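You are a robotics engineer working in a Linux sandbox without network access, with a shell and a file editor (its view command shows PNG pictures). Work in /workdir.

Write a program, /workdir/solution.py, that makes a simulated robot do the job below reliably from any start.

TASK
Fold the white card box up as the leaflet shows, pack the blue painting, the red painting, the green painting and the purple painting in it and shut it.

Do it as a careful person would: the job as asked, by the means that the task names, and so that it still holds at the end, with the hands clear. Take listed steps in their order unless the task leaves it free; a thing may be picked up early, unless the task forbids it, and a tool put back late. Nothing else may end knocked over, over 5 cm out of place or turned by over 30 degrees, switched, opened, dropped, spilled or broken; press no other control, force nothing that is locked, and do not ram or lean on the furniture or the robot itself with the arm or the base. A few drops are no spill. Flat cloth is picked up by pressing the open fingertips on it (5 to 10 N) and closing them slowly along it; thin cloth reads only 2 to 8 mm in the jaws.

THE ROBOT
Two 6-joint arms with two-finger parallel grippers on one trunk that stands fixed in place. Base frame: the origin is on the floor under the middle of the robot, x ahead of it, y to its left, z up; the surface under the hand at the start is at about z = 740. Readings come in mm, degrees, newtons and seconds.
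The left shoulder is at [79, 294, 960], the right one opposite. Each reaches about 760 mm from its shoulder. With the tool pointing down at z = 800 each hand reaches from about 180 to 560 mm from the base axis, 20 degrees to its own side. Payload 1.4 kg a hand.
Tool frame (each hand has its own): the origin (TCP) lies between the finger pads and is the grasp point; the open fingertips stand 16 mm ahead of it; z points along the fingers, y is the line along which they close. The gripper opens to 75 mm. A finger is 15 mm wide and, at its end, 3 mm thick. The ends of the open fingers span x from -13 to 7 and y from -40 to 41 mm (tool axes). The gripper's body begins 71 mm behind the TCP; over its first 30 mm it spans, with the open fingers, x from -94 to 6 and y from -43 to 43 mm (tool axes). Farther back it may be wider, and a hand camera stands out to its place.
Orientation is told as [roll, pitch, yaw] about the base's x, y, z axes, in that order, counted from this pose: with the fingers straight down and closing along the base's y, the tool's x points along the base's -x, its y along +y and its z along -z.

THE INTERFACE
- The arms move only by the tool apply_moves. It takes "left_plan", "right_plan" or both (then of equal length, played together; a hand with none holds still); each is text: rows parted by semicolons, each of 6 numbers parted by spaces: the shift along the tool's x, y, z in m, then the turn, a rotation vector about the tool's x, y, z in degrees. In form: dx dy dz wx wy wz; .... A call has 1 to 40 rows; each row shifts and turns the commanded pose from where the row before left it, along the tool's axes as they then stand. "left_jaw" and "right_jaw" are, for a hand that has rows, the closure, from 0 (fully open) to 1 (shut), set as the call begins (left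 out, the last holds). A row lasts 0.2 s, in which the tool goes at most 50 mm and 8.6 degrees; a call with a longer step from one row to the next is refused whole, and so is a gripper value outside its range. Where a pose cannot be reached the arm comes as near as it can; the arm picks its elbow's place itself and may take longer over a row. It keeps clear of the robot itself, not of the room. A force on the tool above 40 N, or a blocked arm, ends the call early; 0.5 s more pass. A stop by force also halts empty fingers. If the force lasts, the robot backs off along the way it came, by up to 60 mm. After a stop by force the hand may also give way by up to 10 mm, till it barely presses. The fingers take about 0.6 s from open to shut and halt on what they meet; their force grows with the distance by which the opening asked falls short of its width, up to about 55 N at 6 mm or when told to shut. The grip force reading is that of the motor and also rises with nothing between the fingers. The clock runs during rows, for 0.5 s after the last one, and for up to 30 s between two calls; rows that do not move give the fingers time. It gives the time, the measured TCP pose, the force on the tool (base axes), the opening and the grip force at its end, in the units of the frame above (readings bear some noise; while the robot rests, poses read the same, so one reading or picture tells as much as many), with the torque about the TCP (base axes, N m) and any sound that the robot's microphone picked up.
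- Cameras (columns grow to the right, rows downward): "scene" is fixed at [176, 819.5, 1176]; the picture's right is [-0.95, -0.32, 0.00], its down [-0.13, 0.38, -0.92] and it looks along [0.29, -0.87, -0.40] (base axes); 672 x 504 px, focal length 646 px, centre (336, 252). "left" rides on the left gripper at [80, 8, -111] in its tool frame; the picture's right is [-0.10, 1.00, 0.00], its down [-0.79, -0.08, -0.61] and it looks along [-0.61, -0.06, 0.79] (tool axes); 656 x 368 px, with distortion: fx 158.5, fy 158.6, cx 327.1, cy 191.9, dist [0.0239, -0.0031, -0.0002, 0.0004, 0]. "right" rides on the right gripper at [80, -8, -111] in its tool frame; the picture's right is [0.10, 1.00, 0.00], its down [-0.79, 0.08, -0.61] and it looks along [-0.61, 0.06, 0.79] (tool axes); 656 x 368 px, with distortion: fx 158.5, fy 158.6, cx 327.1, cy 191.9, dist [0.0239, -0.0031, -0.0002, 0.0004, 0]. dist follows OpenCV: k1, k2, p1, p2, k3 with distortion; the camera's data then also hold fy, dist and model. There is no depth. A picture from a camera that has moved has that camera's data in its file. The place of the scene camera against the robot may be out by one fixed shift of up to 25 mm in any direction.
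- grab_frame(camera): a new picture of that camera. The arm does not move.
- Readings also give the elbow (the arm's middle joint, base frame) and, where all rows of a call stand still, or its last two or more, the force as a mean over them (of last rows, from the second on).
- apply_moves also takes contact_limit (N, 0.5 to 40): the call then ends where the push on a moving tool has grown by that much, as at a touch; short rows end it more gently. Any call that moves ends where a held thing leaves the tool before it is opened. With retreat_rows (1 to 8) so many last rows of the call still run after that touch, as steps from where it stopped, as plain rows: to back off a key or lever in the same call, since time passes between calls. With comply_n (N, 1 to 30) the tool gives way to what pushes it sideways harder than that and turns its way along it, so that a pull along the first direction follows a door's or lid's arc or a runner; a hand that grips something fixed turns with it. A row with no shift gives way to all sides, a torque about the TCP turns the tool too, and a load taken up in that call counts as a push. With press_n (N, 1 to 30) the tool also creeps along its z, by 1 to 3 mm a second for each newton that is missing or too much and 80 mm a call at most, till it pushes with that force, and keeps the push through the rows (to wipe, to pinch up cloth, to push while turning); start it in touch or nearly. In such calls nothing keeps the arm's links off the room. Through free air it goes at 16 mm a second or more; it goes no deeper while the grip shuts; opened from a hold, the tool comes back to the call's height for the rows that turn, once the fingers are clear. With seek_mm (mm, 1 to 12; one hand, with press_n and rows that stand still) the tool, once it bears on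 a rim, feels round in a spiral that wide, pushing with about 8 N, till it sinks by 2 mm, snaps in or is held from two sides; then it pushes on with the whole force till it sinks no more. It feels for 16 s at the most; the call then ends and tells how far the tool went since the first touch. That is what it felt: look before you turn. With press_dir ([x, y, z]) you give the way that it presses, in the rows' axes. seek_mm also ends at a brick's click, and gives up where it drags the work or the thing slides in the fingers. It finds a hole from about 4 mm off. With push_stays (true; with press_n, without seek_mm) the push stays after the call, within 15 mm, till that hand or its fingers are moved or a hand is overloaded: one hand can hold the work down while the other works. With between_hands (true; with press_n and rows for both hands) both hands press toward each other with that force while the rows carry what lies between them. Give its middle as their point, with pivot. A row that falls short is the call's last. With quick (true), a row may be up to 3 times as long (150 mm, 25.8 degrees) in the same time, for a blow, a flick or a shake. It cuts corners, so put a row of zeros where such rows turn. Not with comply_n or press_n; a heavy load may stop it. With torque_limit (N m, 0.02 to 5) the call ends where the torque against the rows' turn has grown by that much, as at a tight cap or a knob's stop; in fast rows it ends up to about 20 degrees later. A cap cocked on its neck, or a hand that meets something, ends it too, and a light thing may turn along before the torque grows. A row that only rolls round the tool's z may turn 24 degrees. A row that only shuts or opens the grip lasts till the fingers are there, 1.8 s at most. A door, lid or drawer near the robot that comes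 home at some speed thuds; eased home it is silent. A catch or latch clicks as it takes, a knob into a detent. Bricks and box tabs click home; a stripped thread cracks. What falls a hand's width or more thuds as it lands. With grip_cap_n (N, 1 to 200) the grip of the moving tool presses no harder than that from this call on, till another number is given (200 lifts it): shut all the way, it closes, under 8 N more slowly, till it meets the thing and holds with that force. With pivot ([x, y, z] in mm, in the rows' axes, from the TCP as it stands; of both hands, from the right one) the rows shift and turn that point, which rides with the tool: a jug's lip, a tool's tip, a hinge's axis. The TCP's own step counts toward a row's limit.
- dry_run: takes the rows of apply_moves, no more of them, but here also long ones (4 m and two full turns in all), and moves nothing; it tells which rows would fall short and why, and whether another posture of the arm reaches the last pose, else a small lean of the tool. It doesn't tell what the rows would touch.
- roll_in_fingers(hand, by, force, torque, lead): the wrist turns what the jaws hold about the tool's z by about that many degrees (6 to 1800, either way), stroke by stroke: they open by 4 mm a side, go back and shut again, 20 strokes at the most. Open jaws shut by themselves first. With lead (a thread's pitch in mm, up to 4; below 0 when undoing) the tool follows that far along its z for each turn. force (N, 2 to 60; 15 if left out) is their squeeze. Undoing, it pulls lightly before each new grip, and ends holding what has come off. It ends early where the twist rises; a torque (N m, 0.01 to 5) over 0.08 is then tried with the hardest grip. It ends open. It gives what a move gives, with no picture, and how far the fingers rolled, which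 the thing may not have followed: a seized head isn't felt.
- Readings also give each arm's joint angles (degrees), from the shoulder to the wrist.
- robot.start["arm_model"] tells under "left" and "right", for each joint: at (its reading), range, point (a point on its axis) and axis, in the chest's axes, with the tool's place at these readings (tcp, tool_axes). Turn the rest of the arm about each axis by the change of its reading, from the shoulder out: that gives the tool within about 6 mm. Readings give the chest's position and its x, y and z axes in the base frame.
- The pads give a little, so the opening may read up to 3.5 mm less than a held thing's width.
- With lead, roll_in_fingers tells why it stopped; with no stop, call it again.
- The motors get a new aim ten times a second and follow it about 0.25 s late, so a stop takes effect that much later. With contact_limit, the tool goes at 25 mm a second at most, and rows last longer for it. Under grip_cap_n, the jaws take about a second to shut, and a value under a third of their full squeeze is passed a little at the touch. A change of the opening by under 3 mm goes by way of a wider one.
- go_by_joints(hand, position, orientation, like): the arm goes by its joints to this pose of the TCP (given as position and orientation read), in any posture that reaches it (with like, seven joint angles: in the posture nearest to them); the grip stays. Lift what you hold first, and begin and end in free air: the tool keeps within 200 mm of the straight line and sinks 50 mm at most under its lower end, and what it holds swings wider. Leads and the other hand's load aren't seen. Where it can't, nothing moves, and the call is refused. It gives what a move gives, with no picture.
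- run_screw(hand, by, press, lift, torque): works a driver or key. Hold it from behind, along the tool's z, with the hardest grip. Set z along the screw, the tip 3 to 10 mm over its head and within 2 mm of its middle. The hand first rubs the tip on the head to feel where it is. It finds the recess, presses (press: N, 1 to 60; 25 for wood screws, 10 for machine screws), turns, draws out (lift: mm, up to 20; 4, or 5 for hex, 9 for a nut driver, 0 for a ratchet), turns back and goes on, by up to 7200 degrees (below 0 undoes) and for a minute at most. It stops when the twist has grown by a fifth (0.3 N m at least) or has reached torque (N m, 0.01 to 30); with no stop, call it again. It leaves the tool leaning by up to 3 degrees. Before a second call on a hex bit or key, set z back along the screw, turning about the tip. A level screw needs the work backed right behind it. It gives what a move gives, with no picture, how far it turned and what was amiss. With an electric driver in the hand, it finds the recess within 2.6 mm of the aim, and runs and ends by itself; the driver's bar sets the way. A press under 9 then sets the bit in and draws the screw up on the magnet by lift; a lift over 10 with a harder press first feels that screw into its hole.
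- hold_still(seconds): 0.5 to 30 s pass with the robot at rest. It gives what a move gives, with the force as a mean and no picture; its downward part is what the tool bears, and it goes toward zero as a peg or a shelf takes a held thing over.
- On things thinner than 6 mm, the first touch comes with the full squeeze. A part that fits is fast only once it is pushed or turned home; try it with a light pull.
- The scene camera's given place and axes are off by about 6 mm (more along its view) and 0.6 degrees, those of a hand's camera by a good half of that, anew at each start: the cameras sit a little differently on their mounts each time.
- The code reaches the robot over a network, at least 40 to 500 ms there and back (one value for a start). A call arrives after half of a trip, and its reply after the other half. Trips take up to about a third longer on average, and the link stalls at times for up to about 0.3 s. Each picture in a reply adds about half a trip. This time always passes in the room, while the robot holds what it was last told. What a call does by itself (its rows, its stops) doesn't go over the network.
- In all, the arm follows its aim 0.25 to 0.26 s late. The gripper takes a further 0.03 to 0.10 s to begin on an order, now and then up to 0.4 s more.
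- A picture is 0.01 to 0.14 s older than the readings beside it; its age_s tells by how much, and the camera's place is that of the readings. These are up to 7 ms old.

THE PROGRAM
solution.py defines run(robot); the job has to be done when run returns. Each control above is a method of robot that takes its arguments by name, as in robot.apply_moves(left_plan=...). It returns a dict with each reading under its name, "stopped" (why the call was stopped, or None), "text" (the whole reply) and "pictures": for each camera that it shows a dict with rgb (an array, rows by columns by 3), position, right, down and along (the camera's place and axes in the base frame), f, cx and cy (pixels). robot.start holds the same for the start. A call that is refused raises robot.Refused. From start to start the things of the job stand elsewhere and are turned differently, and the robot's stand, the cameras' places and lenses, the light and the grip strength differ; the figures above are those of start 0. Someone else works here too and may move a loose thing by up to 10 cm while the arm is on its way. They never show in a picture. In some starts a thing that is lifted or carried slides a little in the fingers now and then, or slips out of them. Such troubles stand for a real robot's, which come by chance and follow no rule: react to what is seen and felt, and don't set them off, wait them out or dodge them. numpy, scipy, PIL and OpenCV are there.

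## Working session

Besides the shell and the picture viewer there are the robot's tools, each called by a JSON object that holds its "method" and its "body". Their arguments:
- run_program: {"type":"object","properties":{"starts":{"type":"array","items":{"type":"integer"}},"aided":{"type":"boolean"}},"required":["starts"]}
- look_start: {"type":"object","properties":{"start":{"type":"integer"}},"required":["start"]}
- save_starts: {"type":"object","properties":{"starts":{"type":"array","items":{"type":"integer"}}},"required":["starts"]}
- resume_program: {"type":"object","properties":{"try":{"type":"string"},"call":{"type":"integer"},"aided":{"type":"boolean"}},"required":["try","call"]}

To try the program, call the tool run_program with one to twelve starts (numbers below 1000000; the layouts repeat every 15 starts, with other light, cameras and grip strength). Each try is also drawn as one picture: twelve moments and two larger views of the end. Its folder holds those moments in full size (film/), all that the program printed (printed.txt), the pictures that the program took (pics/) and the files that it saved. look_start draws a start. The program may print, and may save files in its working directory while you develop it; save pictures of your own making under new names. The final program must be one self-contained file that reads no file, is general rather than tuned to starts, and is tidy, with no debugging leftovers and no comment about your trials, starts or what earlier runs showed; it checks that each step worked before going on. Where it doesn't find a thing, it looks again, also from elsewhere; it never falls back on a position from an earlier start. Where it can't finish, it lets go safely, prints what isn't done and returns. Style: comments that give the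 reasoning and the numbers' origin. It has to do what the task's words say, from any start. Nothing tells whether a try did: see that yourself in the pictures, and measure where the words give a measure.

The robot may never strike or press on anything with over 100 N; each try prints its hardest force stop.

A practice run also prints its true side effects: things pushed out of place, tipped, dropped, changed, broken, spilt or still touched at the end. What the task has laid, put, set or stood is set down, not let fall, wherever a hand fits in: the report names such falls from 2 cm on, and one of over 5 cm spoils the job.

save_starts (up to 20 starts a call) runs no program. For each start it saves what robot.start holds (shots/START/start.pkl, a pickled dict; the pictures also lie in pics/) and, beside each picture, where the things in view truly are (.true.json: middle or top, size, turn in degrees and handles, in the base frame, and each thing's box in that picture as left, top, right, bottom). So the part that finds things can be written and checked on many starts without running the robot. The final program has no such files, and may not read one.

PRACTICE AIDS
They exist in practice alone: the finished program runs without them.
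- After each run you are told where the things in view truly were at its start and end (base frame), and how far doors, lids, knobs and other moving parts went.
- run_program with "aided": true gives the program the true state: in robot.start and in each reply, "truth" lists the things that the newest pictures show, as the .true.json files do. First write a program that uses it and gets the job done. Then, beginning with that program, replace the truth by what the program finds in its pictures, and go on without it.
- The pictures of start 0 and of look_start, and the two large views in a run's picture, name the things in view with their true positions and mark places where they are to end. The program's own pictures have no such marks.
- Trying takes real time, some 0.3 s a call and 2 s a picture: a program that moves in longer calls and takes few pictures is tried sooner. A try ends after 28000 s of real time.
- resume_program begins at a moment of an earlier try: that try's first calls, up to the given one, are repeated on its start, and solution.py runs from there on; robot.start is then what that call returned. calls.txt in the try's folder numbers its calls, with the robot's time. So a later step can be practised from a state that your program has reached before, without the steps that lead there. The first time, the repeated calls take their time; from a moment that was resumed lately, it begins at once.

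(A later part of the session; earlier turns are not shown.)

```bash
cd /workdir/dev; cat p_core.py p_arm.py
```

```text
import numpy as np
import cv2
from scipy.optimize import least_squares
from scipy.spatial.distance import cdist
from scipy.spatial.transform import Rotation as Ro

HANDS = ('left', 'right')
TABLE = 740.0
X, Y, Z = np.eye(3)


def rot(axis, deg):
    axis = np.asarray(axis, float)
    return cv2.Rodrigues(axis / np.linalg.norm(axis) * np.radians(deg))[0]


def rotvec(R):
    return np.degrees(Ro.from_matrix(R).as_rotvec())


def tf(R=None, p=None):
    T = np.eye(4)
    if R is not None:
        T[:3, :3] = R
    if p is not None:
        T[:3, 3] = p
    return T


def inv(T):
    return tf(T[:3, :3].T, -T[:3, :3].T @ T[:3, 3])


def ap(T, P):
    return np.asarray(P, float) @ T[:3, :3].T + T[:3, 3]


def about(axis, deg, point):
    R = rot(axis, deg)
    point = np.asarray(point, float)
    return tf(R, point - R @ point)


def shifted(T, d):
    return tf(T[:3, :3], T[:3, 3] + np.asarray(d, float))


def blend(A, B, t):
    w = Ro.from_matrix(A[:3, :3].T @ B[:3, :3]).as_rotvec()
    return tf(A[:3, :3] @ cv2.Rodrigues(w * t)[0], A[:3, 3] * (1 - t) + B[:3, 3] * t)


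def wrap(a):
    return (a + 180.0) % 360.0 - 180.0


DOWN = np.diag([-1.0, 1.0, -1.0])
SIGN = {'left': -1.0, 'right': 1.0}
HOME = np.array([[0.0, 0, 1], [0, 1, 0], [-1, 0, 0]])
LIMITS = np.array([[-148, 173], [-88, 118], [2, 175], [-88, 88], [2, 178], [-118, 118.0]])
UPPER, FORE, WRIST = 264.0, np.array([245.0, 60.0]), 74.0
TIP = 15.5
WRIST_TO_TIP = np.array([44.0, 0.0, 166.3 + TIP])


def arm_base(hand):
    return np.array([60.0, -300.0 * SIGN[hand], 960.0])


def link_frames(hand, q):
    """The frames of upper arm, forearm, the two wrist links and the fingertips, for six joint angles."""
    s = SIGN[hand]
    R1 = rot(Z, s * q[0])
    R2 = R1 @ rot(Y, q[1])
    R3 = R2 @ rot(Y, q[2] - 90)
    R4 = R3 @ rot(Y, q[3])
    R5 = R4 @ rot(Z, -s * (q[4] - 90))
    R = R5 @ rot(X, s * q[5]) @ HOME
    shoulder = arm_base(hand) + R1 @ [20, 0, 0]
    elbow = shoulder + R2 @ [0, 0, UPPER]
    fourth = elbow + R3 @ [FORE[0], 0, FORE[1]]
    wrist = fourth + R4 @ [WRIST, 0, 0]
    return np.array([tf(R2, shoulder), tf(R3, elbow), tf(R4, fourth), tf(R5, wrist), tf(R, wrist + R @ WRIST_TO_TIP)])


def forward(hand, q):
    """The fingertips' pose, and each joint's point and axis."""
    s, F = SIGN[hand], link_frames(hand, q)
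    across = F[0, :3, 1]
    return F[4], np.array([arm_base(hand), *F[[0, 1, 2, 3, 3], :3, 3]]), np.array([s * Z, across, across, across, -s * F[2, :3, 2], s * F[3, :3, 0]])


def inverse(hand, T):
    """Joint angles (elbow up) for a tool pose, and the least room (degrees) left to a joint's end."""
    s = SIGN[hand]
    w = T[:3, 3] - T[:3, :3] @ WRIST_TO_TIP - arm_base(hand)
    yaw = np.degrees(np.arctan2(w[1], w[0]))
    M = rot(Z, -yaw) @ T[:3, :3] @ HOME.T
    side = np.degrees(np.arcsin(np.clip(M[1, 0], -1, 1)))
    pitch = np.degrees(np.arctan2(-M[2, 0], M[0, 0]))
    if pitch < -90:
        pitch += 360
    roll = np.degrees(np.arctan2(-M[1, 2], M[1, 1]))
    r = np.hypot(w[0], w[1]) - 20 - WRIST * np.cos(np.radians(pitch))
    h = w[2] + WRIST * np.sin(np.radians(pitch))
    d, fore = np.hypot(r, h), np.hypot(*FORE)
    bend = np.degrees(np.arccos(np.clip((d * d - UPPER ** 2 - fore ** 2) / (2 * UPPER * fore), -1, 1)))
    lean = np.degrees(np.arctan2(r, h) - np.arctan2(fore * np.sin(np.radians(bend)), UPPER + fore * np.cos(np.radians(bend))))
    elbow = bend + np.degrees(np.arctan2(FORE[1], FORE[0]))
    q = np.array([s * yaw, lean, elbow, pitch - lean - elbow + 90, 90 - s * side, s * roll])
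    room = min((q - LIMITS[:, 0]).min(), (LIMITS[:, 1] - q).min(), bend - 15 - max(0, d - UPPER - fore))
    return q, room


def read_pose(reply, hand):
    R = Ro.from_euler('xyz', reply[hand + '_orientation'], degrees=True).as_matrix() @ DOWN
    return tf(R, reply[hand + '_position'] + TIP * R[:, 2])


def tool(p, yaw=0.0, pitch=0.0, roll=0.0):
    """pitch > 0: fingers point forward (away from the camera's side); roll > 0: fingers point to the left."""
    return tf(rot(Z, yaw) @ rot(Y, -pitch) @ rot(X, roll) @ DOWN, p)


# ---------------------------------------------------------------- the arms

STIFFNESS = np.array([80, 80, 80, 10, 10, 10]) * np.pi / 180
DEAD_BAND = np.array([0.28, 0.68, 0.55, 0.38, 0.4, 0.38])
BACKLASH = np.array([0.125, 0.03, 0.02, 0.03, 0.04, 0.03])
SAG = np.array([0, 0.04, 0.1, 0.4, 0.5, 0.5])
PLAY = np.array([0, 0, 0, 0.06, 0.06, 0.06])


class Trouble(Exception):
    """A step of the job did not work."""


class Stopped(Trouble):
    """The controller ended a move early."""


def jacobian(hand, q):
    T, points, axes = forward(hand, q)
    return np.vstack([np.cross(axes, T[:3, 3] - points).T * np.pi / 180, axes.T])


def weight_torque(hand, q):
    T, P, A = forward(hand, q)
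    masses = np.array([0, 1.5, 1.0, 0.45, 0.4, 0.8])
    centres = np.array([P[0], (P[1] + P[2]) / 2, (P[2] + P[3]) / 2, (P[3] + P[4]) / 2, P[4], ap(T, [-35, 0, -105])])
    lever = np.cumsum((masses[:, None] * centres)[::-1], 0)[::-1] - np.cumsum(masses[::-1])[::-1, None] * P
    return -9.81e-3 * (A[:, 0] * lever[:, 1] - A[:, 1] * lever[:, 0])


class Arm:
    """What is known of one arm: its calibration, what it was told and where it has got to."""

    def __init__(self, hand, start):
        self.hand = hand
        self.errors = np.zeros(12)
        self.local = np.eye(4)
        self.told = read_pose(start, hand)
        self.mount = inv(self.told) @ View(start['pictures'][hand]).given
        self.band, self.bias, self.trim = DEAD_BAND.copy(), np.zeros(6), np.zeros(6)
        self.way, self.slack, self.push = np.zeros(6), np.zeros(6), np.zeros(6)
        self.q = inverse(hand, self.told)[0]
        self.read(start)
        self.aim, self.sure = self.q.copy(), True

    def read(self, reply):
        q = inverse(self.hand, read_pose(reply, self.hand))[0]
        self.slack = np.clip(self.slack + (q - self.q) / 0.25, -1, 1)
        self.q = q
        self.force = np.array(reply[self.hand + '_wrist_force'], float)
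        self.torque = np.array(reply[self.hand + '_torque'], float)
        self.width = reply[self.hand + '_gripper_width']

    def halt(self, moved):
        """After a stop the controller may aim at the measured pose; the force reading tells whether it does."""
        lag = inverse(self.hand, self.told)[0] - self.q
        felt = self.effort(self.q, -np.r_[self.force, 1000 * self.torque]) / STIFFNESS
        if moved or np.linalg.norm((lag - felt) * STIFFNESS) > np.linalg.norm(felt * STIFFNESS) + 1:
            self.told, self.aim = forward(self.hand, self.q + felt * (np.linalg.norm(self.force) > 6))[0], self.q.copy()
            self.push, self.trim = np.zeros(6), np.zeros(6)
        self.sure = False

    def effort(self, q, push):
        """The joint torques that make the fingertips exert a force (N) and a moment (N mm)."""
        J = jacobian(self.hand, q)
        return J[:3].T @ push[:3] * (0.18 / np.pi) + J[3:].T @ push[3:] / 1000

    def give(self, q, slack, effort):
        torque = weight_torque(self.hand, q) - effort
        return SAG * torque + PLAY * np.tanh(torque / 0.1) - BACKLASH * slack

    def stand(self, errors):
        base = tf(None, arm_base(self.hand))
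        return nudge(base, errors[6:]) @ inv(base)

    def model(self, links, errors):
        return self.stand(errors) @ forward(self.hand, links + errors[:6])[0]

    @property
    def links(self):
        lag = inverse(self.hand, self.told)[0] - self.q - self.bias
        return self.q + self.give(self.q, self.slack, STIFFNESS * (lag - np.clip(lag, -self.band, self.band)))

    @property
    def pose(self):
        return self.local @ self.model(self.links, self.errors)

    @property
    def goal(self):
        return self.local @ self.model(self.aim + self.give(self.aim, self.way, self.effort(self.aim, self.push)), self.errors)

    def joints(self, G, push=np.zeros(6)):
        """The joint readings at which the fingertips truly are at G, and the room left to the joints' ends."""
        q, room = inverse(self.hand, inv(self.local @ self.stand(self.errors)) @ G)
        q = q - self.errors[:6]
        q = q - self.give(q, self.way, self.effort(q, push))
        return q, min(room, (q - LIMITS[:, 0]).min(), (LIMITS[:, 1] - q).min())

    def room(self, G):
        """Degrees to spare at G; 3 mm from the trunk count as one."""
        q, room = self.joints(G)
        return min(room, trunk_room(self.hand, q) / 3 - 3)

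    def bearable(self, q, push):
        """The push, cut down to what the controller lets pass.

        It calls the arm blocked once the command lies 80 mm (50 mm and 4 mm a newton under load, 150 mm at most) or 28 degrees of a joint beyond it.
        """
        turn = self.effort(q, push) / STIFFNESS
        lag, force = np.linalg.norm(jacobian(self.hand, q)[:3] @ turn) + 1e-6, np.linalg.norm(push[:3])
        return push * min(1.0, 128 / lag, 25 / (np.abs(turn).max() + 1e-6), max(62 / lag, 30 / max(lag - 4 * force, 1e-6)))

    def hardest(self, G):
        return self.bearable(self.joints(G)[0], np.r_[40 * Z, 0, 0, 0])[2]

    def order(self, q, push):
        """The pose to command so that the joints come to rest at q while the fingertips exert `push`."""
        free = q + self.effort(q, push) / STIFFNESS
        self.way = np.clip(self.way + (free - self.aim - self.effort(self.aim, self.push) / STIFFNESS) / 0.12, -1, 1)
        self.aim, self.push = q, push
        q = np.clip(free + self.band * self.way + self.bias + self.trim, LIMITS[:, 0] + 1.5, LIMITS[:, 1] - 1.5)
        q[2] = max(q[2], 24.0)
        return forward(self.hand, q)[0]

    def learn(self):
        """After a long free move, what is left of the error tunes the friction and weight terms."""
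        error = np.clip(self.aim - self.q + self.trim, -0.6, 0.6)
        self.band = np.clip(self.band + 0.12 * error * self.way, 0.6 * DEAD_BAND, 1.6 * DEAD_BAND)
        self.bias = np.clip(self.bias + 0.2 * error, -0.8, 0.8)


def row(A, B):
    D = inv(A @ tf(None, -TIP * Z)) @ B @ tf(None, -TIP * Z)
    return D[:3, 3], rotvec(D[:3, :3])


# Balls (link, x, y, z, radius) that cover an arm with the margin that its controller keeps, as dry_run tells it.
BALLS = np.array([(0, 0, 0, 264, 50), (0, 0, 0, 204, 52), (1, 16, 0, 60, 80), (1, 120, 0, 60, 28), (1, 175, 0, 60, 30), (1, 229, 0, 62, 45),
                  (1, 252, 0, 62, 45), (2, 22, 0, 0, 42), (2, 84, 0, 46, 25), (2, 55, 0, 71, 30), (3, -10, 0, 5, 29), (3, 5, 0, 72, 30),
                  (4, -45, 0, -164, 30), (4, -45, 0, -110, 40), (4, 82, 0, -128, 26), (4, 43, 0, -140, 12), (4, -45, 0, -60, 25)]
                 + [(4, x, side * y, z, r) for side in (1, -1) for x, y, z, r in ((3, 55, -76, 10), (-45, 52, -80, 13), (-85, 53, -76, 12), (-15, 36, -20, 15))], float)


def balls(hand, q):
    F = link_frames(hand, q)[BALLS[:, 0].astype(int)]
    return np.einsum('kij,kj->ki', F[:, :3, :3], BALLS[:, 1:4]) + F[:, :3, 3]


def apart(joints):
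    """The least room between the two arms at these joint angles."""
    return (cdist(*(balls(hand, joints[hand]) for hand in HANDS)) - BALLS[:, 4] - BALLS[:, 4:]).min()


def trunk_room(hand, q):
    """The room between an arm and the robot's pedestal, which is guarded out to x = 160, |y| = 250, z = 870."""
    P = balls(hand, q)
    beyond = np.c_[P[:, 0], np.abs(P[:, 1]), P[:, 2]] - [160, 250, 870]
    return (np.linalg.norm(np.maximum(beyond, 0), axis=1) + np.minimum(beyond.max(1), 0) - BALLS[:, 4]).min()


class Rig:
    """Both arms, moved in true poses of the point between their fingertips."""

    def __init__(self, robot):
        self.robot = robot
        self.arms = {hand: Arm(hand, robot.start) for hand in HANDS}
        self.heard = ''

    def __getitem__(self, hand):
        return self.arms[hand]

    def play(self, plans, jaws=None, **options):
        """Runs lists of (joint angles, push), one for each row."""
        count = max(len(plan) for plan in plans.values())
        orders = {h: [self[h].told] + [self[h].order(*plan[min(i, len(plan) - 1)]) for i in range(count)] for h, plan in plans.items()}
        steps = []
        for i in range(count):
            n = int(np.ceil(max(max(np.linalg.norm(d) / 48, np.linalg.norm(w) / 8.3, 1e-6) for d, w in (row(*o[i:i + 2]) for o in orders.values()))))
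            steps += [{h: blend(o[i], o[i + 1], (k + 1) / n) for h, o in orders.items()} for k in range(n)]
        for first in range(0, len(steps), 40):
            call = dict(options)
            for hand in plans:
                poses = [self[hand].told] + [step[hand] for step in steps[first:first + 40]]
                call[hand + '_plan'] = ';'.join('%.6f %.6f %.6f %.4f %.4f %.4f' % (*d / 1000, *w) for d, w in map(row, poses, poses[1:]))
                self[hand].told = poses[-1]
                if jaws and hand in jaws:
                    call[hand + '_jaw'] = float(np.clip(1 - jaws[hand] / 75.0, 0, 1))
            reply = self.robot.apply_moves(**call)
            self.heard += reply['text']
            for arm in self.arms.values():
                arm.read(reply)
            note(self, plans, reply)
            if reply['stopped'] or 'out of reach' in reply['text']:
                for hand, arm in self.arms.items():
                    arm.halt(hand in plans)
                raise Stopped(reply['stopped'] or 'a place is out of reach')

    def move(self, paths, jaws=None, mm=10.0, deg=5.0, rest=0, **options):
        """Straight lines through each hand's waypoints: poses, or pairs of a pose and the push there."""
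        paths = {h: [(w[0], np.r_[w[1], 0, 0, 0][:6]) if isinstance(w, tuple) else (w, np.zeros(6)) for w in (p if isinstance(p, list) else [p])] for h, p in paths.items()}
        plans = {h: [] for h in paths}
        here = {h: (self[h].goal, self[h].push) for h in paths}
        for i in range(max(len(p) for p in paths.values())):
            there = {h: p[min(i, len(p) - 1)] for h, p in paths.items()}
            n = int(np.ceil(max(max(np.linalg.norm(there[h][0][:3, 3] - here[h][0][:3, 3]) / mm, 1e-6,
                                    np.linalg.norm(rotvec(here[h][0][:3, :3].T @ there[h][0][:3, :3])) / deg,
                                    np.linalg.norm(there[h][1][:3] - here[h][1][:3]) / 2.5) for h in paths)))
            for h in paths:
                for t in np.arange(1, n + 1) / n:
                    push = here[h][1] * (1 - t) + there[h][1] * t
                    q, room = self[h].joints(blend(here[h][0], there[h][0], t), push)
                    check(h, q, room)
                    if room < -4:
                        raise Trouble('a place is out of the %s arm\'s reach' % h)
                    plans[h].append((q, self[h].bearable(q, push)))
            here = there
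        self.play({h: plan + plan[-1:] * rest for h, plan in plans.items()}, jaws, **options)

    def travel(self, goals, jaws=None, over=TABLE + 75):
        """Flies the hands together, in turn, or with one of them parked first: whichever keeps them apart."""
        def gap(stages):
            at, least = {h: self[h].goal for h in HANDS}, np.inf
            for stage in stages:
                ends = [{h: self[h].joints(shifted(T, Z * max(0.0, over - T[2, 3])))[0] for h, T in poses.items()} for poses in (at, {**at, **stage})]
                least = min([least] + [apart({h: ends[0][h] * (1 - t) + ends[1][h] * t for h in HANDS}) + 25 * abs(2 * t - 1) ** 3 for t in np.linspace(0, 1, 13)])
                at.update(stage)
            return least
        final = {**{h: self[h].goal for h in HANDS}, **goals}
        ways = [[goals]] + [[{h: goals[h]} for h in order if h in goals] for order in (HANDS, HANDS[::-1])]
        ways += [[{a: PARK[a]}, {b: final[b]}, {a: final[a]}] for a, b in (HANDS, HANDS[::-1])]
        for stage in max(ways, key=lambda stages: min(gap(stages), 30) - len(stages)):
            self.fly(stage, {h: w for h, w in (jaws or {}).items() if h in stage}, over)

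    def fly(self, goals, jaws=None, over=None):
        """Through free air by the joints; with `over`, by way of that height above both ends."""
        legs = {}
        for hand, G in goals.items():
            arm = self[hand]
            arm.trim = np.zeros(6)
            ends = [arm.goal, G]
            if over:
                ends[1:1] = [shifted(T, Z * max(0.0, over - T[2, 3])) for T in ends]
            legs[hand] = [arm.aim] + [arm.joints(T)[0] for T in ends[1:]]
            check(hand, *arm.joints(G))
            if arm.joints(G)[1] < -4:
                raise Trouble('a place is out of the %s arm\'s reach' % hand)
        plans = {hand: [] for hand in goals}
        for i in range(3 if over else 1):
            n = int(np.ceil(max(np.max(np.abs(leg[i + 1] - leg[i]) / [4, 4, 5, 7, 7, 8]) for leg in legs.values()))) + 1
            for hand, leg in legs.items():
                ease = [1 - (1 - t) ** 1.4 if i == (2 if over else 0) else t for t in np.arange(1, n + 1) / n]
                plans[hand] += [(leg[i] + (leg[i + 1] - leg[i]) * t, np.zeros(6)) for t in ease]
        self.play(plans, jaws)
        for hand in goals:
            arm = self[hand]
            if not getattr(arm, 'sure', True):
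                turn = Ro.from_matrix(arm.told[:3, :3] @ DOWN).as_euler('xyz', degrees=True)
                arm.read(self.robot.go_by_joints(hand=hand, position=ap(arm.told, -TIP * Z).tolist(), orientation=turn.tolist()))
                arm.sure = True
                say('resync', hand, inverse(hand, arm.told)[0] - arm.q)
            arm.learn()

    def settle(self, *hands, within=1.0, tries=4):
        """Works off the error that friction has left, in free air."""
        for _ in range(tries):
            off = [h for h in hands if np.linalg.norm(self[h].pose[:3, 3] - self[h].goal[:3, 3]) > within]
            if not off:
                break
            for hand in off:
                arm = self[hand]
                error = arm.aim - arm.q
                wrong = np.abs(error) * np.linalg.norm(jacobian(hand, arm.q)[:3], axis=0) > 0.45 * within
                turned = wrong & (error * arm.way < 0)
                arm.trim = np.clip(arm.trim + np.where(turned, -0.25 * arm.band * np.sign(error), 0.8 * error * wrong), -1.5, 1.5)
                arm.way = np.where(wrong, np.sign(error), arm.way)
            self.play({h: [(self[h].aim, self[h].push)] for h in off})

    def look(self, camera):
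        view = View(self.robot.grab_frame(camera=camera)['pictures'][camera])
        if camera in HANDS:
            view.pose = self[camera].pose @ self[camera].mount
        shot(self, camera, view)
        return view
```

```bash
cd /workdir/dev; cat p_fold.py
```

```text
# ---------------------------------------------------------------- folding

def unit(deg):
    return np.array([np.cos(np.radians(deg)), 0.0, np.sin(np.radians(deg))])


def on_lid(wall, lid, r):
    """A point on the outside of the lid, r beyond its crease (r < 0: on the back wall), in the frame of the back wall's crease."""
    slope = wall + lid * (r > 0)
    return CARD / 2 * (Z + unit(slope - 90)) + 43.3 * unit(wall) + r * unit(slope)


def behind(wall):
    """Where shut fingertips touch the back wall's outside, just under its top."""
    return CARD / 2 * Z + 39 * unit(wall) + np.interp(wall, [40, 80], [6, 4]) * unit(wall - 90)


def other(hand):
    return HANDS[1 - HANDS.index(hand)]


class Station:
    """A hand at work across a crease. Its frame has x outward over the flat panel, y along the crease and z up."""

    def __init__(self, arm, frame, gap, flip, pitch=0.0):
        self.arm, self.frame, self.gap, self.flip, self.pitch = arm, frame, gap, flip, pitch

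    def pose(self, p, lean=0.0, finger=1.0):
        """The outer (1) or inner (-1) fingertip at p, the fingers pointing inward by `lean` degrees."""
        R = rot(Y, lean) @ rot(Z, 90 + 180 * self.flip) @ rot(Y, -self.pitch) @ DOWN
        corner = 6.0 * np.clip(self.pitch / 5, -1, 1)
        return self.frame @ tf(R, p - R @ [corner, (1 if self.flip else -1) * finger * self.gap / 2, 0])

    def tip(self, finger=1.0):
        corner = 6.0 * np.clip(self.pitch / 5, -1, 1)
        return ap(inv(self.frame) @ self.arm.pose, [corner, (1 if self.flip else -1) * finger * self.gap / 2, 0])

    def at(self, p, lean=0.0, push=(0, 0, 0), finger=1.0):
        T = self.pose(np.asarray(p, float), lean, finger)
        force = self.frame[:3, :3] @ push
        return T, np.r_[force, np.cross(ap(self.frame, p) - T[:3, 3], force)]


def station(arm, frame, gap, places, pitch=0.0):
    """The way round, and the least change of pitch, at which the arm reaches all these (place, lean)."""
    def merit(s):
        room = min(arm.room(s.pose(np.array(p, float), lean)) for p, lean in places)
        return min(room, 10) - 0.1 * abs(s.pitch - pitch) + 0.01 * min(room, 40)
    return max((Station(arm, frame, gap, flip, p) for flip in (False, True) for p in range(-10, 36, 5)), key=merit)


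def hand_points(gap):
    """Points on the outline of the fingers, the gripper's body and its camera."""
    fingers = [(x, side * (gap / 2 + 3 + 0.3 * d), -d) for d in (0, 8, 16, 24, 32, 40, 45, 50, 55, 70) for x in np.linspace(max(-95, -6 - d - 2.3 * max(0, d - 40)), 6, 2 + d // 7) for side in (-1, 1)]
    body = [(x, y, z) for x in range(-94, 7, 20) for y in (-43, 0, 43) for z in (-87, -117, -150)]
    camera = [(x, y, z) for x in (70, 105) for y in (-20, 20) for z in (-100, -135)]
    return np.array(fingers + body + camera, float)


class Job:
    def __init__(self, rig, B):
        self.rig, self.B, self.angles = rig, B, {}
        self.held = None

    def crease(self, name, along=0.0):
        parent, point, axis = PANELS[name][:3]
        flat = tf(np.array([np.cross(Z, axis), -axis, Z]).T, np.array([*point, 0]) + np.abs(axis) * along)
        return self.B @ frames(self.angles)[parent] @ flat

    def spots(self, frame, across, along):
        """A grid of places in a crease's frame, in the floor's coordinates."""
        return [ap(inv(self.B) @ frame, [u, v, 0])[:2] for u in across for v in along]

    def nearer(self, frame):
        """The hand on whose side the frame's x points."""
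        return 'left' if frame[1, 0] > 0 else 'right'

    def hand_room(self, T, gap=0.0, coming={}):
        """How far the hand at T stays from the panels that stand up, now and at the `coming` angles."""
        P, least = ap(inv(self.B) @ T, hand_points(gap)), 50.0
        for name, F in list(frames(self.angles).items()) + list(frames({**self.angles, **coming}).items()) * bool(coming):
            outline = np.array(PANELS[name][3])
            if ap(F, np.c_[outline, 0 * outline[:, 0]])[:, 2].max() > 15:
                Q = ap(inv(F), P) - CARD / 2 * Z
                beyond = np.maximum(0, np.maximum(outline.min(0) - Q[:, :2], Q[:, :2] - outline.max(0)))
                least = min(least, np.linalg.norm(np.c_[beyond, Q[:, 2]], axis=1).min())
        return least

    def stance(self, hand, poses, busy, force, coming):
        """Of these poses for a pressing hand, the one with most room to the other arm on its way, the joints' ends and the walls."""
        arm, push = self.rig[hand], -force * np.r_[Z, 0, 0, 0]
        busy = np.array([balls(other(hand), self.rig[other(hand)].joints(T)[0]) for T in busy])

        def merit(T):
            q, room = arm.joints(T)
            if room < 3:
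                return room - 100
            told = q + arm.effort(q, push) / STIFFNESS
            gaps = [(cdist(balls(hand, j), busy.reshape(-1, 3)) - BALLS[:, 4:] - np.tile(BALLS[:, 4], len(busy))).min() for j in (q, told)]
            room = min(room, inverse(hand, forward(hand, told)[0])[1], arm.room(shifted(T, 70 * Z)))
            least = min(*gaps, 3 * room, trunk_room(hand, told), 45, 25 + 100 * (arm.hardest(T) / force - 1))
            return min(least, 3 * self.hand_room(T, 0, coming) - 6) + 10 * -T[2, 2]
        T = max(poses, key=merit)
        say('hold', ap(inv(self.B), T[:3, 3]), merit(T))
        return shifted(T, Z * (6 * abs(T[2, 0]) + 3 * abs(T[2, 1])))

    def bear_down(self, hand, T, force):
        force = min(force, self.rig[hand].hardest(T))
        say('force', force)
        push = -force * np.r_[Z, 0, 0, 0]
        self.rig.move({hand: [shifted(T, 20 * Z), shifted(T, 3 * Z)]}, mm=9)
        self.rig.move({hand: [(T, push * 2 / force), (T, push)]}, mm=3)
        self.held = (hand, T, push)

    def begin(self, hand, gap, path, spots, force=20.0, coming={}):
        """Brings a hand to the start of its path, and presses the other one's shut fingers on one of the spots."""
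        holder = other(hand)
        tilts = [np.eye(3)] + [rot(rot(Z, a + yaw_of(self.B)) @ X, lean) for a in range(0, 360, 45) for lean in (15, 28)]
        heading = np.degrees(np.arctan2(*(self.B[:3, 3] - arm_base(holder))[1::-1]))
        T = self.stance(holder, (tf(tilt @ rot(Z, heading + turn) @ DOWN, ap(self.B, [*spot, CARD])) for spot in spots for turn in range(-90, 91, 30) for tilt in tilts), path, force, coming)
        self.rig.travel({hand: path[0], holder: shifted(T, 60 * Z)}, {hand: gap, holder: 0})
        peek(self)
        self.bear_down(holder, T, force)

    def work(self, hand, path, jaws=None, **options):
        """Moves one hand while the other leans against half of its sideways push."""
        path = path if isinstance(path, list) else [path]
        holder, T, push = self.held
        return self.rig.move({hand: path, holder: [(T, push - np.r_[0.5 * w[1][:2], 0, 0, 0, 0]) for w in path]}, None if jaws is None else {hand: jaws}, **options)

    def let_go(self):
        holder, T, push = self.held
        self.rig.move({holder: [(T, 0.1 * push), shifted(T, 8 * Z), shifted(T, 20 * Z)]}, mm=5)
        self.rig.move({holder: shifted(T, 70 * Z)}, mm=15)
        self.held = None

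    def sweep(self, s, place, need, start, end):
        """Pushes a panel round its crease, aiming a short stride ahead of the fingertip and as hard as it takes.

        For the angle a, place(a) gives the tip's place and the hand's lean, and need(a) the expected force. Returns the angle reached.
        """
        a, extra, tries = start, np.zeros(3), 0
        while a < end - 5 and tries < 4:
            aim = min(end, a + np.interp(a, [10, 70], [13, 20]))
            p, lean = place(aim)
            self.work(s.arm.hand, s.at(p, lean, need((a + aim) / 2) + extra), mm=5, deg=4, rest=1)
            tip = s.tip()
            extra = 0.85 * extra + [0.14, 0, 0.35] * (p - tip)
            reached = aim - wrap(np.degrees(np.arctan2(p[2], p[0]) - np.arctan2(tip[2], tip[0])))
            a, tries = (reached, 0) if reached > a + 2 else (a, tries + 1)
        return a

    def crack(self, name, opposite, edge, width, along=0.0, top=33.0, squeeze=8.0):
        """Holds one panel flat and lifts the edge of the opposite one, so that the card between turns up."""
        frame, reach, lean = self.crease(opposite, along), edge + width, 8
        hand = self.nearer(frame)

        def arc(a, squeeze, out=0.0):
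            return s.at((reach + out) * unit(a) - width * X, lean, min(a / 15, 1) * 250 / reach * unit(a + 90) - squeeze * unit(a))
        s = station(self.rig[hand], frame, 45, [((edge + 10, 0, 0), lean), (reach * unit(top) - width * X, lean)])
        self.begin(hand, s.gap, [s.pose([edge + 9, 0, 50], lean), arc(0, 0)[0], arc(top, 0)[0]], self.spots(frame, [-width - 0.7 * edge], [0]))
        self.rig.move({hand: [s.at([edge + 9, 0, 20], lean), s.at([edge + 9, 0, 5], lean)]}, mm=9)
        self.rig.move({hand: s.at([edge + 9, 0, 0], lean, -2.5 * Z)}, mm=3)
        self.work(hand, s.at([edge, 0, 0], lean, -4 * Z - 4 * X), mm=3, rest=1)
        self.work(hand, s.at([edge, 0, 0], lean, -4 * Z - squeeze * X), mm=3)
        reached = 0.0
        for a, pace in ((0.06, 3), (0.3, 7), (0.52, 8), (0.75, 8), (1, 8)):
            self.work(hand, arc(a * top, squeeze), mm=pace)
            x, _, z = s.tip() + width * X
            if np.hypot(x, z) < reach - 18:
                self.work(hand, s.at((x - width, 0, z + 15), lean), mm=10)
                break
            reached = np.degrees(np.arctan2(z, x))
        else:
            self.work(hand, [arc(0.7 * top, squeeze), arc(0.4 * top, squeeze), arc(0.35 * top, 0, 3), arc(0.35 * top, 0, 16)], mm=10)
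        self.let_go()
        say('crack', name, reached)
        return reached

    def fold(self, name, edge, strength, end, spots, along=0.0, lean=8.0):
        """Scoops up a cracked panel and presses it over to `end` degrees."""
        frame = self.crease(name, along)
        hand = self.nearer(frame)

        def place(a):
            return np.interp(a, [3, 45, 100, 130], [edge - 4, edge - 11, edge - 11, edge - 9]) * unit(a) + min(a / 60, 1) * CARD / 2 * (Z - unit(a + 90)), np.interp(a, [25, 65], [20, lean])

        def need(a):
            return strength * np.interp(a, [8, 20, 35, 60], [1.3, 1.45, 1.3, 0.9]) * unit(np.interp(a, [20, 75, 180], [148, 165, 260]))
        s = station(self.rig[hand], frame, 30, [((edge + 9, 0, 0), 20), place(end)])
        self.begin(hand, s.gap, [s.pose([edge + 9, 0, 50], 20), s.pose(*place(90)), s.pose(*place(end))], spots)
        self.rig.move({hand: [s.at([edge + 9, 0, 20], 20), s.at([edge + 9, 0, 5], 20)]}, mm=9)
        self.rig.move({hand: s.at([edge + 9, 0, 1], 20, -1.5 * Z)}, mm=3)
        self.work(hand, s.at(*place(3), -0.7 * strength * X), mm=3.5, rest=1)
        reached = self.sweep(s, place, need, 3, end)
        if reached > 160:
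            self.work(hand, s.at(*place(end), 2.5 * need(end)), rest=1)
        back = [s.at(*place(a), 0.5 * need(a) * max(0, 1 - k / 3)) for k, a in enumerate(np.arange(reached - 18, 0.45 * reached, -18))]
        p = place(0.45 * reached)[0]
        self.work(hand, back + [s.at(p, lean), s.at(p + 40 * Z + 10 * X, lean)], mm=7)

    def tuck(self, name, end=164.0):
        """Grips an ear and turns it about its crease until it nearly meets its side wall."""
        side, (_, y), axis = PANELS[name][:3]
        frame = self.crease(side)
        hand, r = self.nearer(frame), 44 if name.startswith("ear") else 41
        way = np.sign(y * frame[:3, 1] @ self.B[:3, 1])
        s = Station(self.rig[hand], frame, 0, way < 0, 15)
        flat, wall = s.pose(np.array([2.0, way * (abs(y) + r), 23]), 4), self.B @ frames({side: 86})[side]

        def turned(e):
            return wall @ about(axis, e, [0, y, CARD / 2]) @ inv(wall) @ flat
        first = self.angles.get(name, 0.0)
        spots = self.spots(frame, [-125, -150], -way * np.array([0, 35, 105, 140])) + self.spots(frame, [-170], -way * np.array([105, 140]))
        self.begin(hand, 30, [shifted(turned(first), 45 * Z)] + [turned(e) for e in np.linspace(first, end, 9)], spots, 18)
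        self.rig.move({hand: turned(first)}, mm=9)
        self.rig.move({hand: turned(first)}, {hand: 0}, rest=3, grip_cap_n=25)
        self.rig.move({hand: [turned(e) for e in np.linspace(first, end, 12)[1:]]}, mm=8, deg=7.5, rest=2)
        self.rig.move({hand: [turned(e) for e in np.linspace(end, 92, 6)[1:]]}, mm=8, deg=7.5)
        self.drop_wall(hand, turned(92))
        self.let_go()

    def take_wall(self, s, moves=(), spots=None):
        """Grips the wall at a station, with the other hand holding one of the spots if any are given; returns the hand's pose."""
        hand, G = s.arm.hand, s.pose(np.array([2 + s.gap / 2, 0, 18]), 4)
        if spots:
            self.begin(hand, s.gap, [shifted(G, 50 * Z)] + [M @ G for M in moves], spots)
        else:
            self.rig.travel({hand: shifted(G, 50 * Z), other(hand): PARK[other(hand)]}, {hand: s.gap})
            peek(self, [hand])
        self.rig.move({hand: G}, mm=8)
        self.rig.move({hand: G}, {hand: 0}, rest=4, grip_cap_n=20)
        return G

    def handle(self, moves, hands=HANDS, sides=('sideR', 'sideL'), along=0.0):
        """The station at a side wall from which an arm best follows these moves of the box, and its joints' room."""
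        def room(s):
            G = s.pose(np.array([2 + s.gap / 2, 0, 18]), 4)
            return min(s.arm.room(T) for T in [shifted(G, 50 * Z)] + [M @ G for M in moves] + [shifted(moves[-1] @ G, 50 * Z)])
        options = [Station(self.rig[hand], self.crease(side, along), 36, flip, pitch) for hand in hands for side in sides for flip in (False, True) for pitch in (0, 12, 24)]
        s = max(options, key=lambda s: min(room(s), 25) - 0.4 * s.pitch)
        return s, room(s)

    def drop_wall(self, hand, G):
        self.rig.move({hand: G}, {hand: 30}, rest=1, grip_cap_n=200)
        self.rig.move({hand: G @ tf(None, -50 * Z)}, mm=12)

    def carry(self, target):
        """Slides the box to the target by a side wall, in two stages if no arm reaches all the way."""
        moves = [blend(self.B, target, t) @ inv(self.B) for t in np.linspace(0, 1, 7)]
        s, room = self.handle(moves)
        if room < 5 and abs(wrap(yaw_of(target) - yaw_of(self.B))) > 30:
            self.carry(blend(self.B, target, 0.5))
            return self.carry(target)
        G, hand = self.take_wall(s), s.arm.hand
        self.rig.move({hand: [M @ G for M in moves[1:]]}, mm=10, deg=3.5)
        self.drop_wall(hand, moves[-1] @ G)
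        self.B = target

    def heave(self, name, spots, hand, side, along, top=34.0):
        """Holds a panel flat at one of the spots and turns the tray up about that panel's crease, by a side wall."""
        frame = self.crease(name)
        moves = [frame @ about(Y, a, CARD / 2 * Z) @ inv(frame) for a in (0, top / 2, top)]
        G = self.take_wall(self.handle(moves, [hand], [side], along)[0], moves, spots)
        lever = np.linalg.norm(ap(inv(frame), G[:3, 3])[[0, 2]])

        def turned(a):
            M = frame @ about(Y, a, CARD / 2 * Z) @ inv(frame)
            return M @ G, (M[:3, 2] * (260 / lever + 0.4) + M[:3, :3] @ frame[:3, 0]) * min(a / 15, 1)
        self.work(hand, [turned(a * top) for a in (0.33, 0.67, 1)], mm=8, deg=3, rest=1)
        self.work(hand, [turned(a * top) for a in (0.67, 0.4)] + [(turned(0.3 * top)[0], np.zeros(3))], mm=8, deg=3)
        self.let_go()
        self.rig.move({hand: G}, mm=6, deg=3)
        self.drop_wall(hand, G)

    def front_station(self):
        frame = self.crease('front')
        hand = self.nearer(frame)
        s = station(self.rig[hand], frame, 30, [((100, 0, 0), 15), ((0, 0, 80), 5), ((45, 0, 15), -15)])
        s.frame = shifted(frame, 8 * s.pose(np.zeros(3))[:3, 0] * [1, 1, 0])
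        return s, hand

    def hold_for_front(self, s, path):
        self.begin(s.arm.hand, s.gap, path, [(x, y) for x in (-40, 0, 40) for y in (35, 50)])

    def crease_roll(self):
        """Lifts the front upright, grips its end and swings it back down, so that the wall's top creases bend; then presses them flat."""
        (s, hand), edge = self.front_station(), 91.3
        self.hold_for_front(s, [s.pose([edge + 10, 0, 50], 15), s.pose([0, 0, 80], 8), s.pose([15, 0, 58], 0), s.pose([34, 0, 3], -25, -1), s.pose([-20, 0, 50], 20, -1), s.pose([0, 0, 5], 0)])
        self.rig.move({hand: [s.at([edge + 10, 0, 20], 15), s.at([edge + 10, 0, 2], 15)]}, mm=8)
        for part in ((6,), (18, 30), (42, 54), (66, 78)):
            self.work(hand, [s.at(edge * unit(a) - [2.5, 0, min(10, 4 + a / 2)], np.interp(a, [50, 90], [15, 8]), min(a / 18, 1) * 2.6 * unit(a + 90) - np.interp(a, [30, 70], [3.5, 0]) * unit(a)) for a in part], mm=6, rest=1)
        s.gap = 16

        def bent(front, lean, force):
            return s.at(1.5 * Z + 34 * unit(front) + 1.5 * unit(front + 90), lean, force * unit(0.7 * front - 90), -1)
        self.work(hand, s.at([-8, 0, 60], 4, -3 * X, -1), s.gap, mm=6)
        self.work(hand, s.at([-6, 0, 35], 0, -2 * X, -1), mm=6)
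        s.gap = 20
        self.work(hand, [bent(*p) for p in ((72, -6, 1.5), (60, -12, 4), (45, -16, 8), (30, -20, 11), (15, -24, 13), (0, -25, 15))], s.gap, mm=4, rest=1)
        s.gap = 40
        self.work(hand, [bent(10, -5, 5), bent(25, 5, 0), s.at([25, 0, 50], 15, finger=-1), s.at([35, 0, 85], 20, finger=-1)], s.gap, mm=7)

    def roll_front(self):
        """Sweeps the inner wall over with the inner fingertip, the outer finger following to back the front wall, and pinches the two."""
        s, hand = self.front_station()
        s.gap = 40

        def touch(front, bend, r=29.0):
            return 1.5 * Z + 43.2 * unit(front) + 6.5 * unit(front + min(bend - 8, 90)) + r * unit(front + bend) + np.interp(bend, [60, 120], [4.5, 1.5]) * unit(front + bend - 90)
        first = touch(self.angles['front'], self.angles['inner'] + self.angles['top']) + 18 * X
        path = [s.pose(first + 45 * Z, 20, -1), s.pose(first, 20, -1), s.pose(touch(70, 70), 20, -1), s.pose(touch(90, 170), 0, -1)]
        if self.held:
            self.rig.move({hand: path[0]}, {hand: s.gap})
        else:
            self.hold_for_front(s, path)
        self.rig.move({hand: path[1]}, mm=9)
        for front, bend, lean, force, way in ((45, 56, 20, 1.5, 180), (65, 68, 20, 3, 205), (78, 80, 20, 4.5, 232), (86, 92, 18, 6, 255), (89, 104, 14, 7.5, 268)):
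            self.work(hand, s.at(touch(front, bend), lean, force * unit(way), -1), mm=4, rest=1)
        self.pinch_front(s, hand)

    def pinch_front(self, s, hand):
        s.gap = 32
        self.work(hand, [s.at([1.5, 0, z], lean, -8 * Z - X) for z, lean in ((31, 6), (25, 0))], s.gap, mm=4, rest=1)
        s.gap = 15
        self.work(hand, s.at([1.5, 0, 22], 0, -8 * Z - X), 0, mm=4, rest=3)
        s.gap = 29
        self.work(hand, [s.at([1.5, 0, z], 0, -press * Z - X) for z, press in ((20, 7), (5, 5))], s.gap, mm=4, rest=1)
        s.gap = 9.5
        self.work(hand, s.at([1.5, 0, 6], 0, -X), 0, mm=4, rest=3)
        self.seat_front(s, hand)

    def seat_front(self, s, hand):
        """Slides the lightly shut fingers down the wall until its tabs click, and presses them home."""
        self.rig.heard = ''
        for _ in range(3):
            self.work(hand, s.at([1.5, 0, 14], 0, 4 * Z), 0, mm=3, rest=2, grip_cap_n=9)
            self.work(hand, s.at([1.5, 0, 3], 0, -18 * Z), 0, mm=3, rest=2, grip_cap_n=18)
            if 'click' in self.rig.heard:
                break
        wall, s.gap = s.tip(0)[0], 22
        self.work(hand, [s.at([wall, 0, z], 0, finger=0) for z in (6, 60)], s.gap, mm=9, grip_cap_n=200)
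        s.gap = 4
        self.work(hand, [s.at([wall - 2, 0, z], 0, -press * Z, 0) for z, press in ((56, 0), (48, 1), (46, 26))], s.gap, mm=3, rest=1)
        self.work(hand, [s.at([wall - 2, 0, z], 0, finger=0) for z in (46, 75)], mm=8)
        self.let_go()

    def grasp(self, hand, P, target):
        """The hand's poses for taking a painting from P and leaving it at the target, leaning no more than the reach asks."""
        def best_way_round(T, pitch, roll):
            ways = [T @ tool([0, 0, 3 + 6 * unit(abs(pitch))[2] + 25 * unit(abs(roll))[2]], flip, pitch, roll) for flip in (0, 180)]
            return max(((min(self.rig[hand].room(shifted(G, h * Z)) for h in (0, 50)), G) for G in ways), key=lambda way: way[0])

        def option(pitch, roll):
            (a, G), (b, end) = best_way_round(P, pitch, roll), best_way_round(target, pitch, roll)
            return min(a, b, 6) - 0.08 * abs(pitch) - 0.5 * abs(roll), G, end
        return max((option(p, r) for p in range(-30, 41, 10) for r in range(-12, 13, 4)), key=lambda o: o[0])[1:]

    def shift_painting(self, hand, P, target, height):
        G, end = self.grasp(hand, P, target)
        self.rig.travel({hand: shifted(G, 50 * Z), other(hand): PARK[other(hand)]}, {hand: 72})
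        peek(self, [hand])
        self.rig.move({hand: shifted(G, 20 * Z)}, mm=10)
        self.rig.settle(hand, within=1.5)
        self.rig.move({hand: G}, mm=6)
        self.rig.move({hand: G}, {hand: 0}, rest=4, grip_cap_n=25)
        say('grip', self.rig[hand].width)
        lift = [shifted(T, Z * (height + TABLE - Q[2, 3])) for T, Q in ((G, P), (end, target))]
        self.rig.move({hand: lift[0]}, mm=10)
        self.rig.fly({hand: lift[1]})
        self.rig.move({hand: [shifted(end, 4 * Z), (end, -2 * Z)]}, mm=6)
        self.rig.move({hand: end}, {hand: 60}, rest=1, grip_cap_n=200)
        self.rig.move({hand: shifted(end, 55 * Z)}, mm=12)
```

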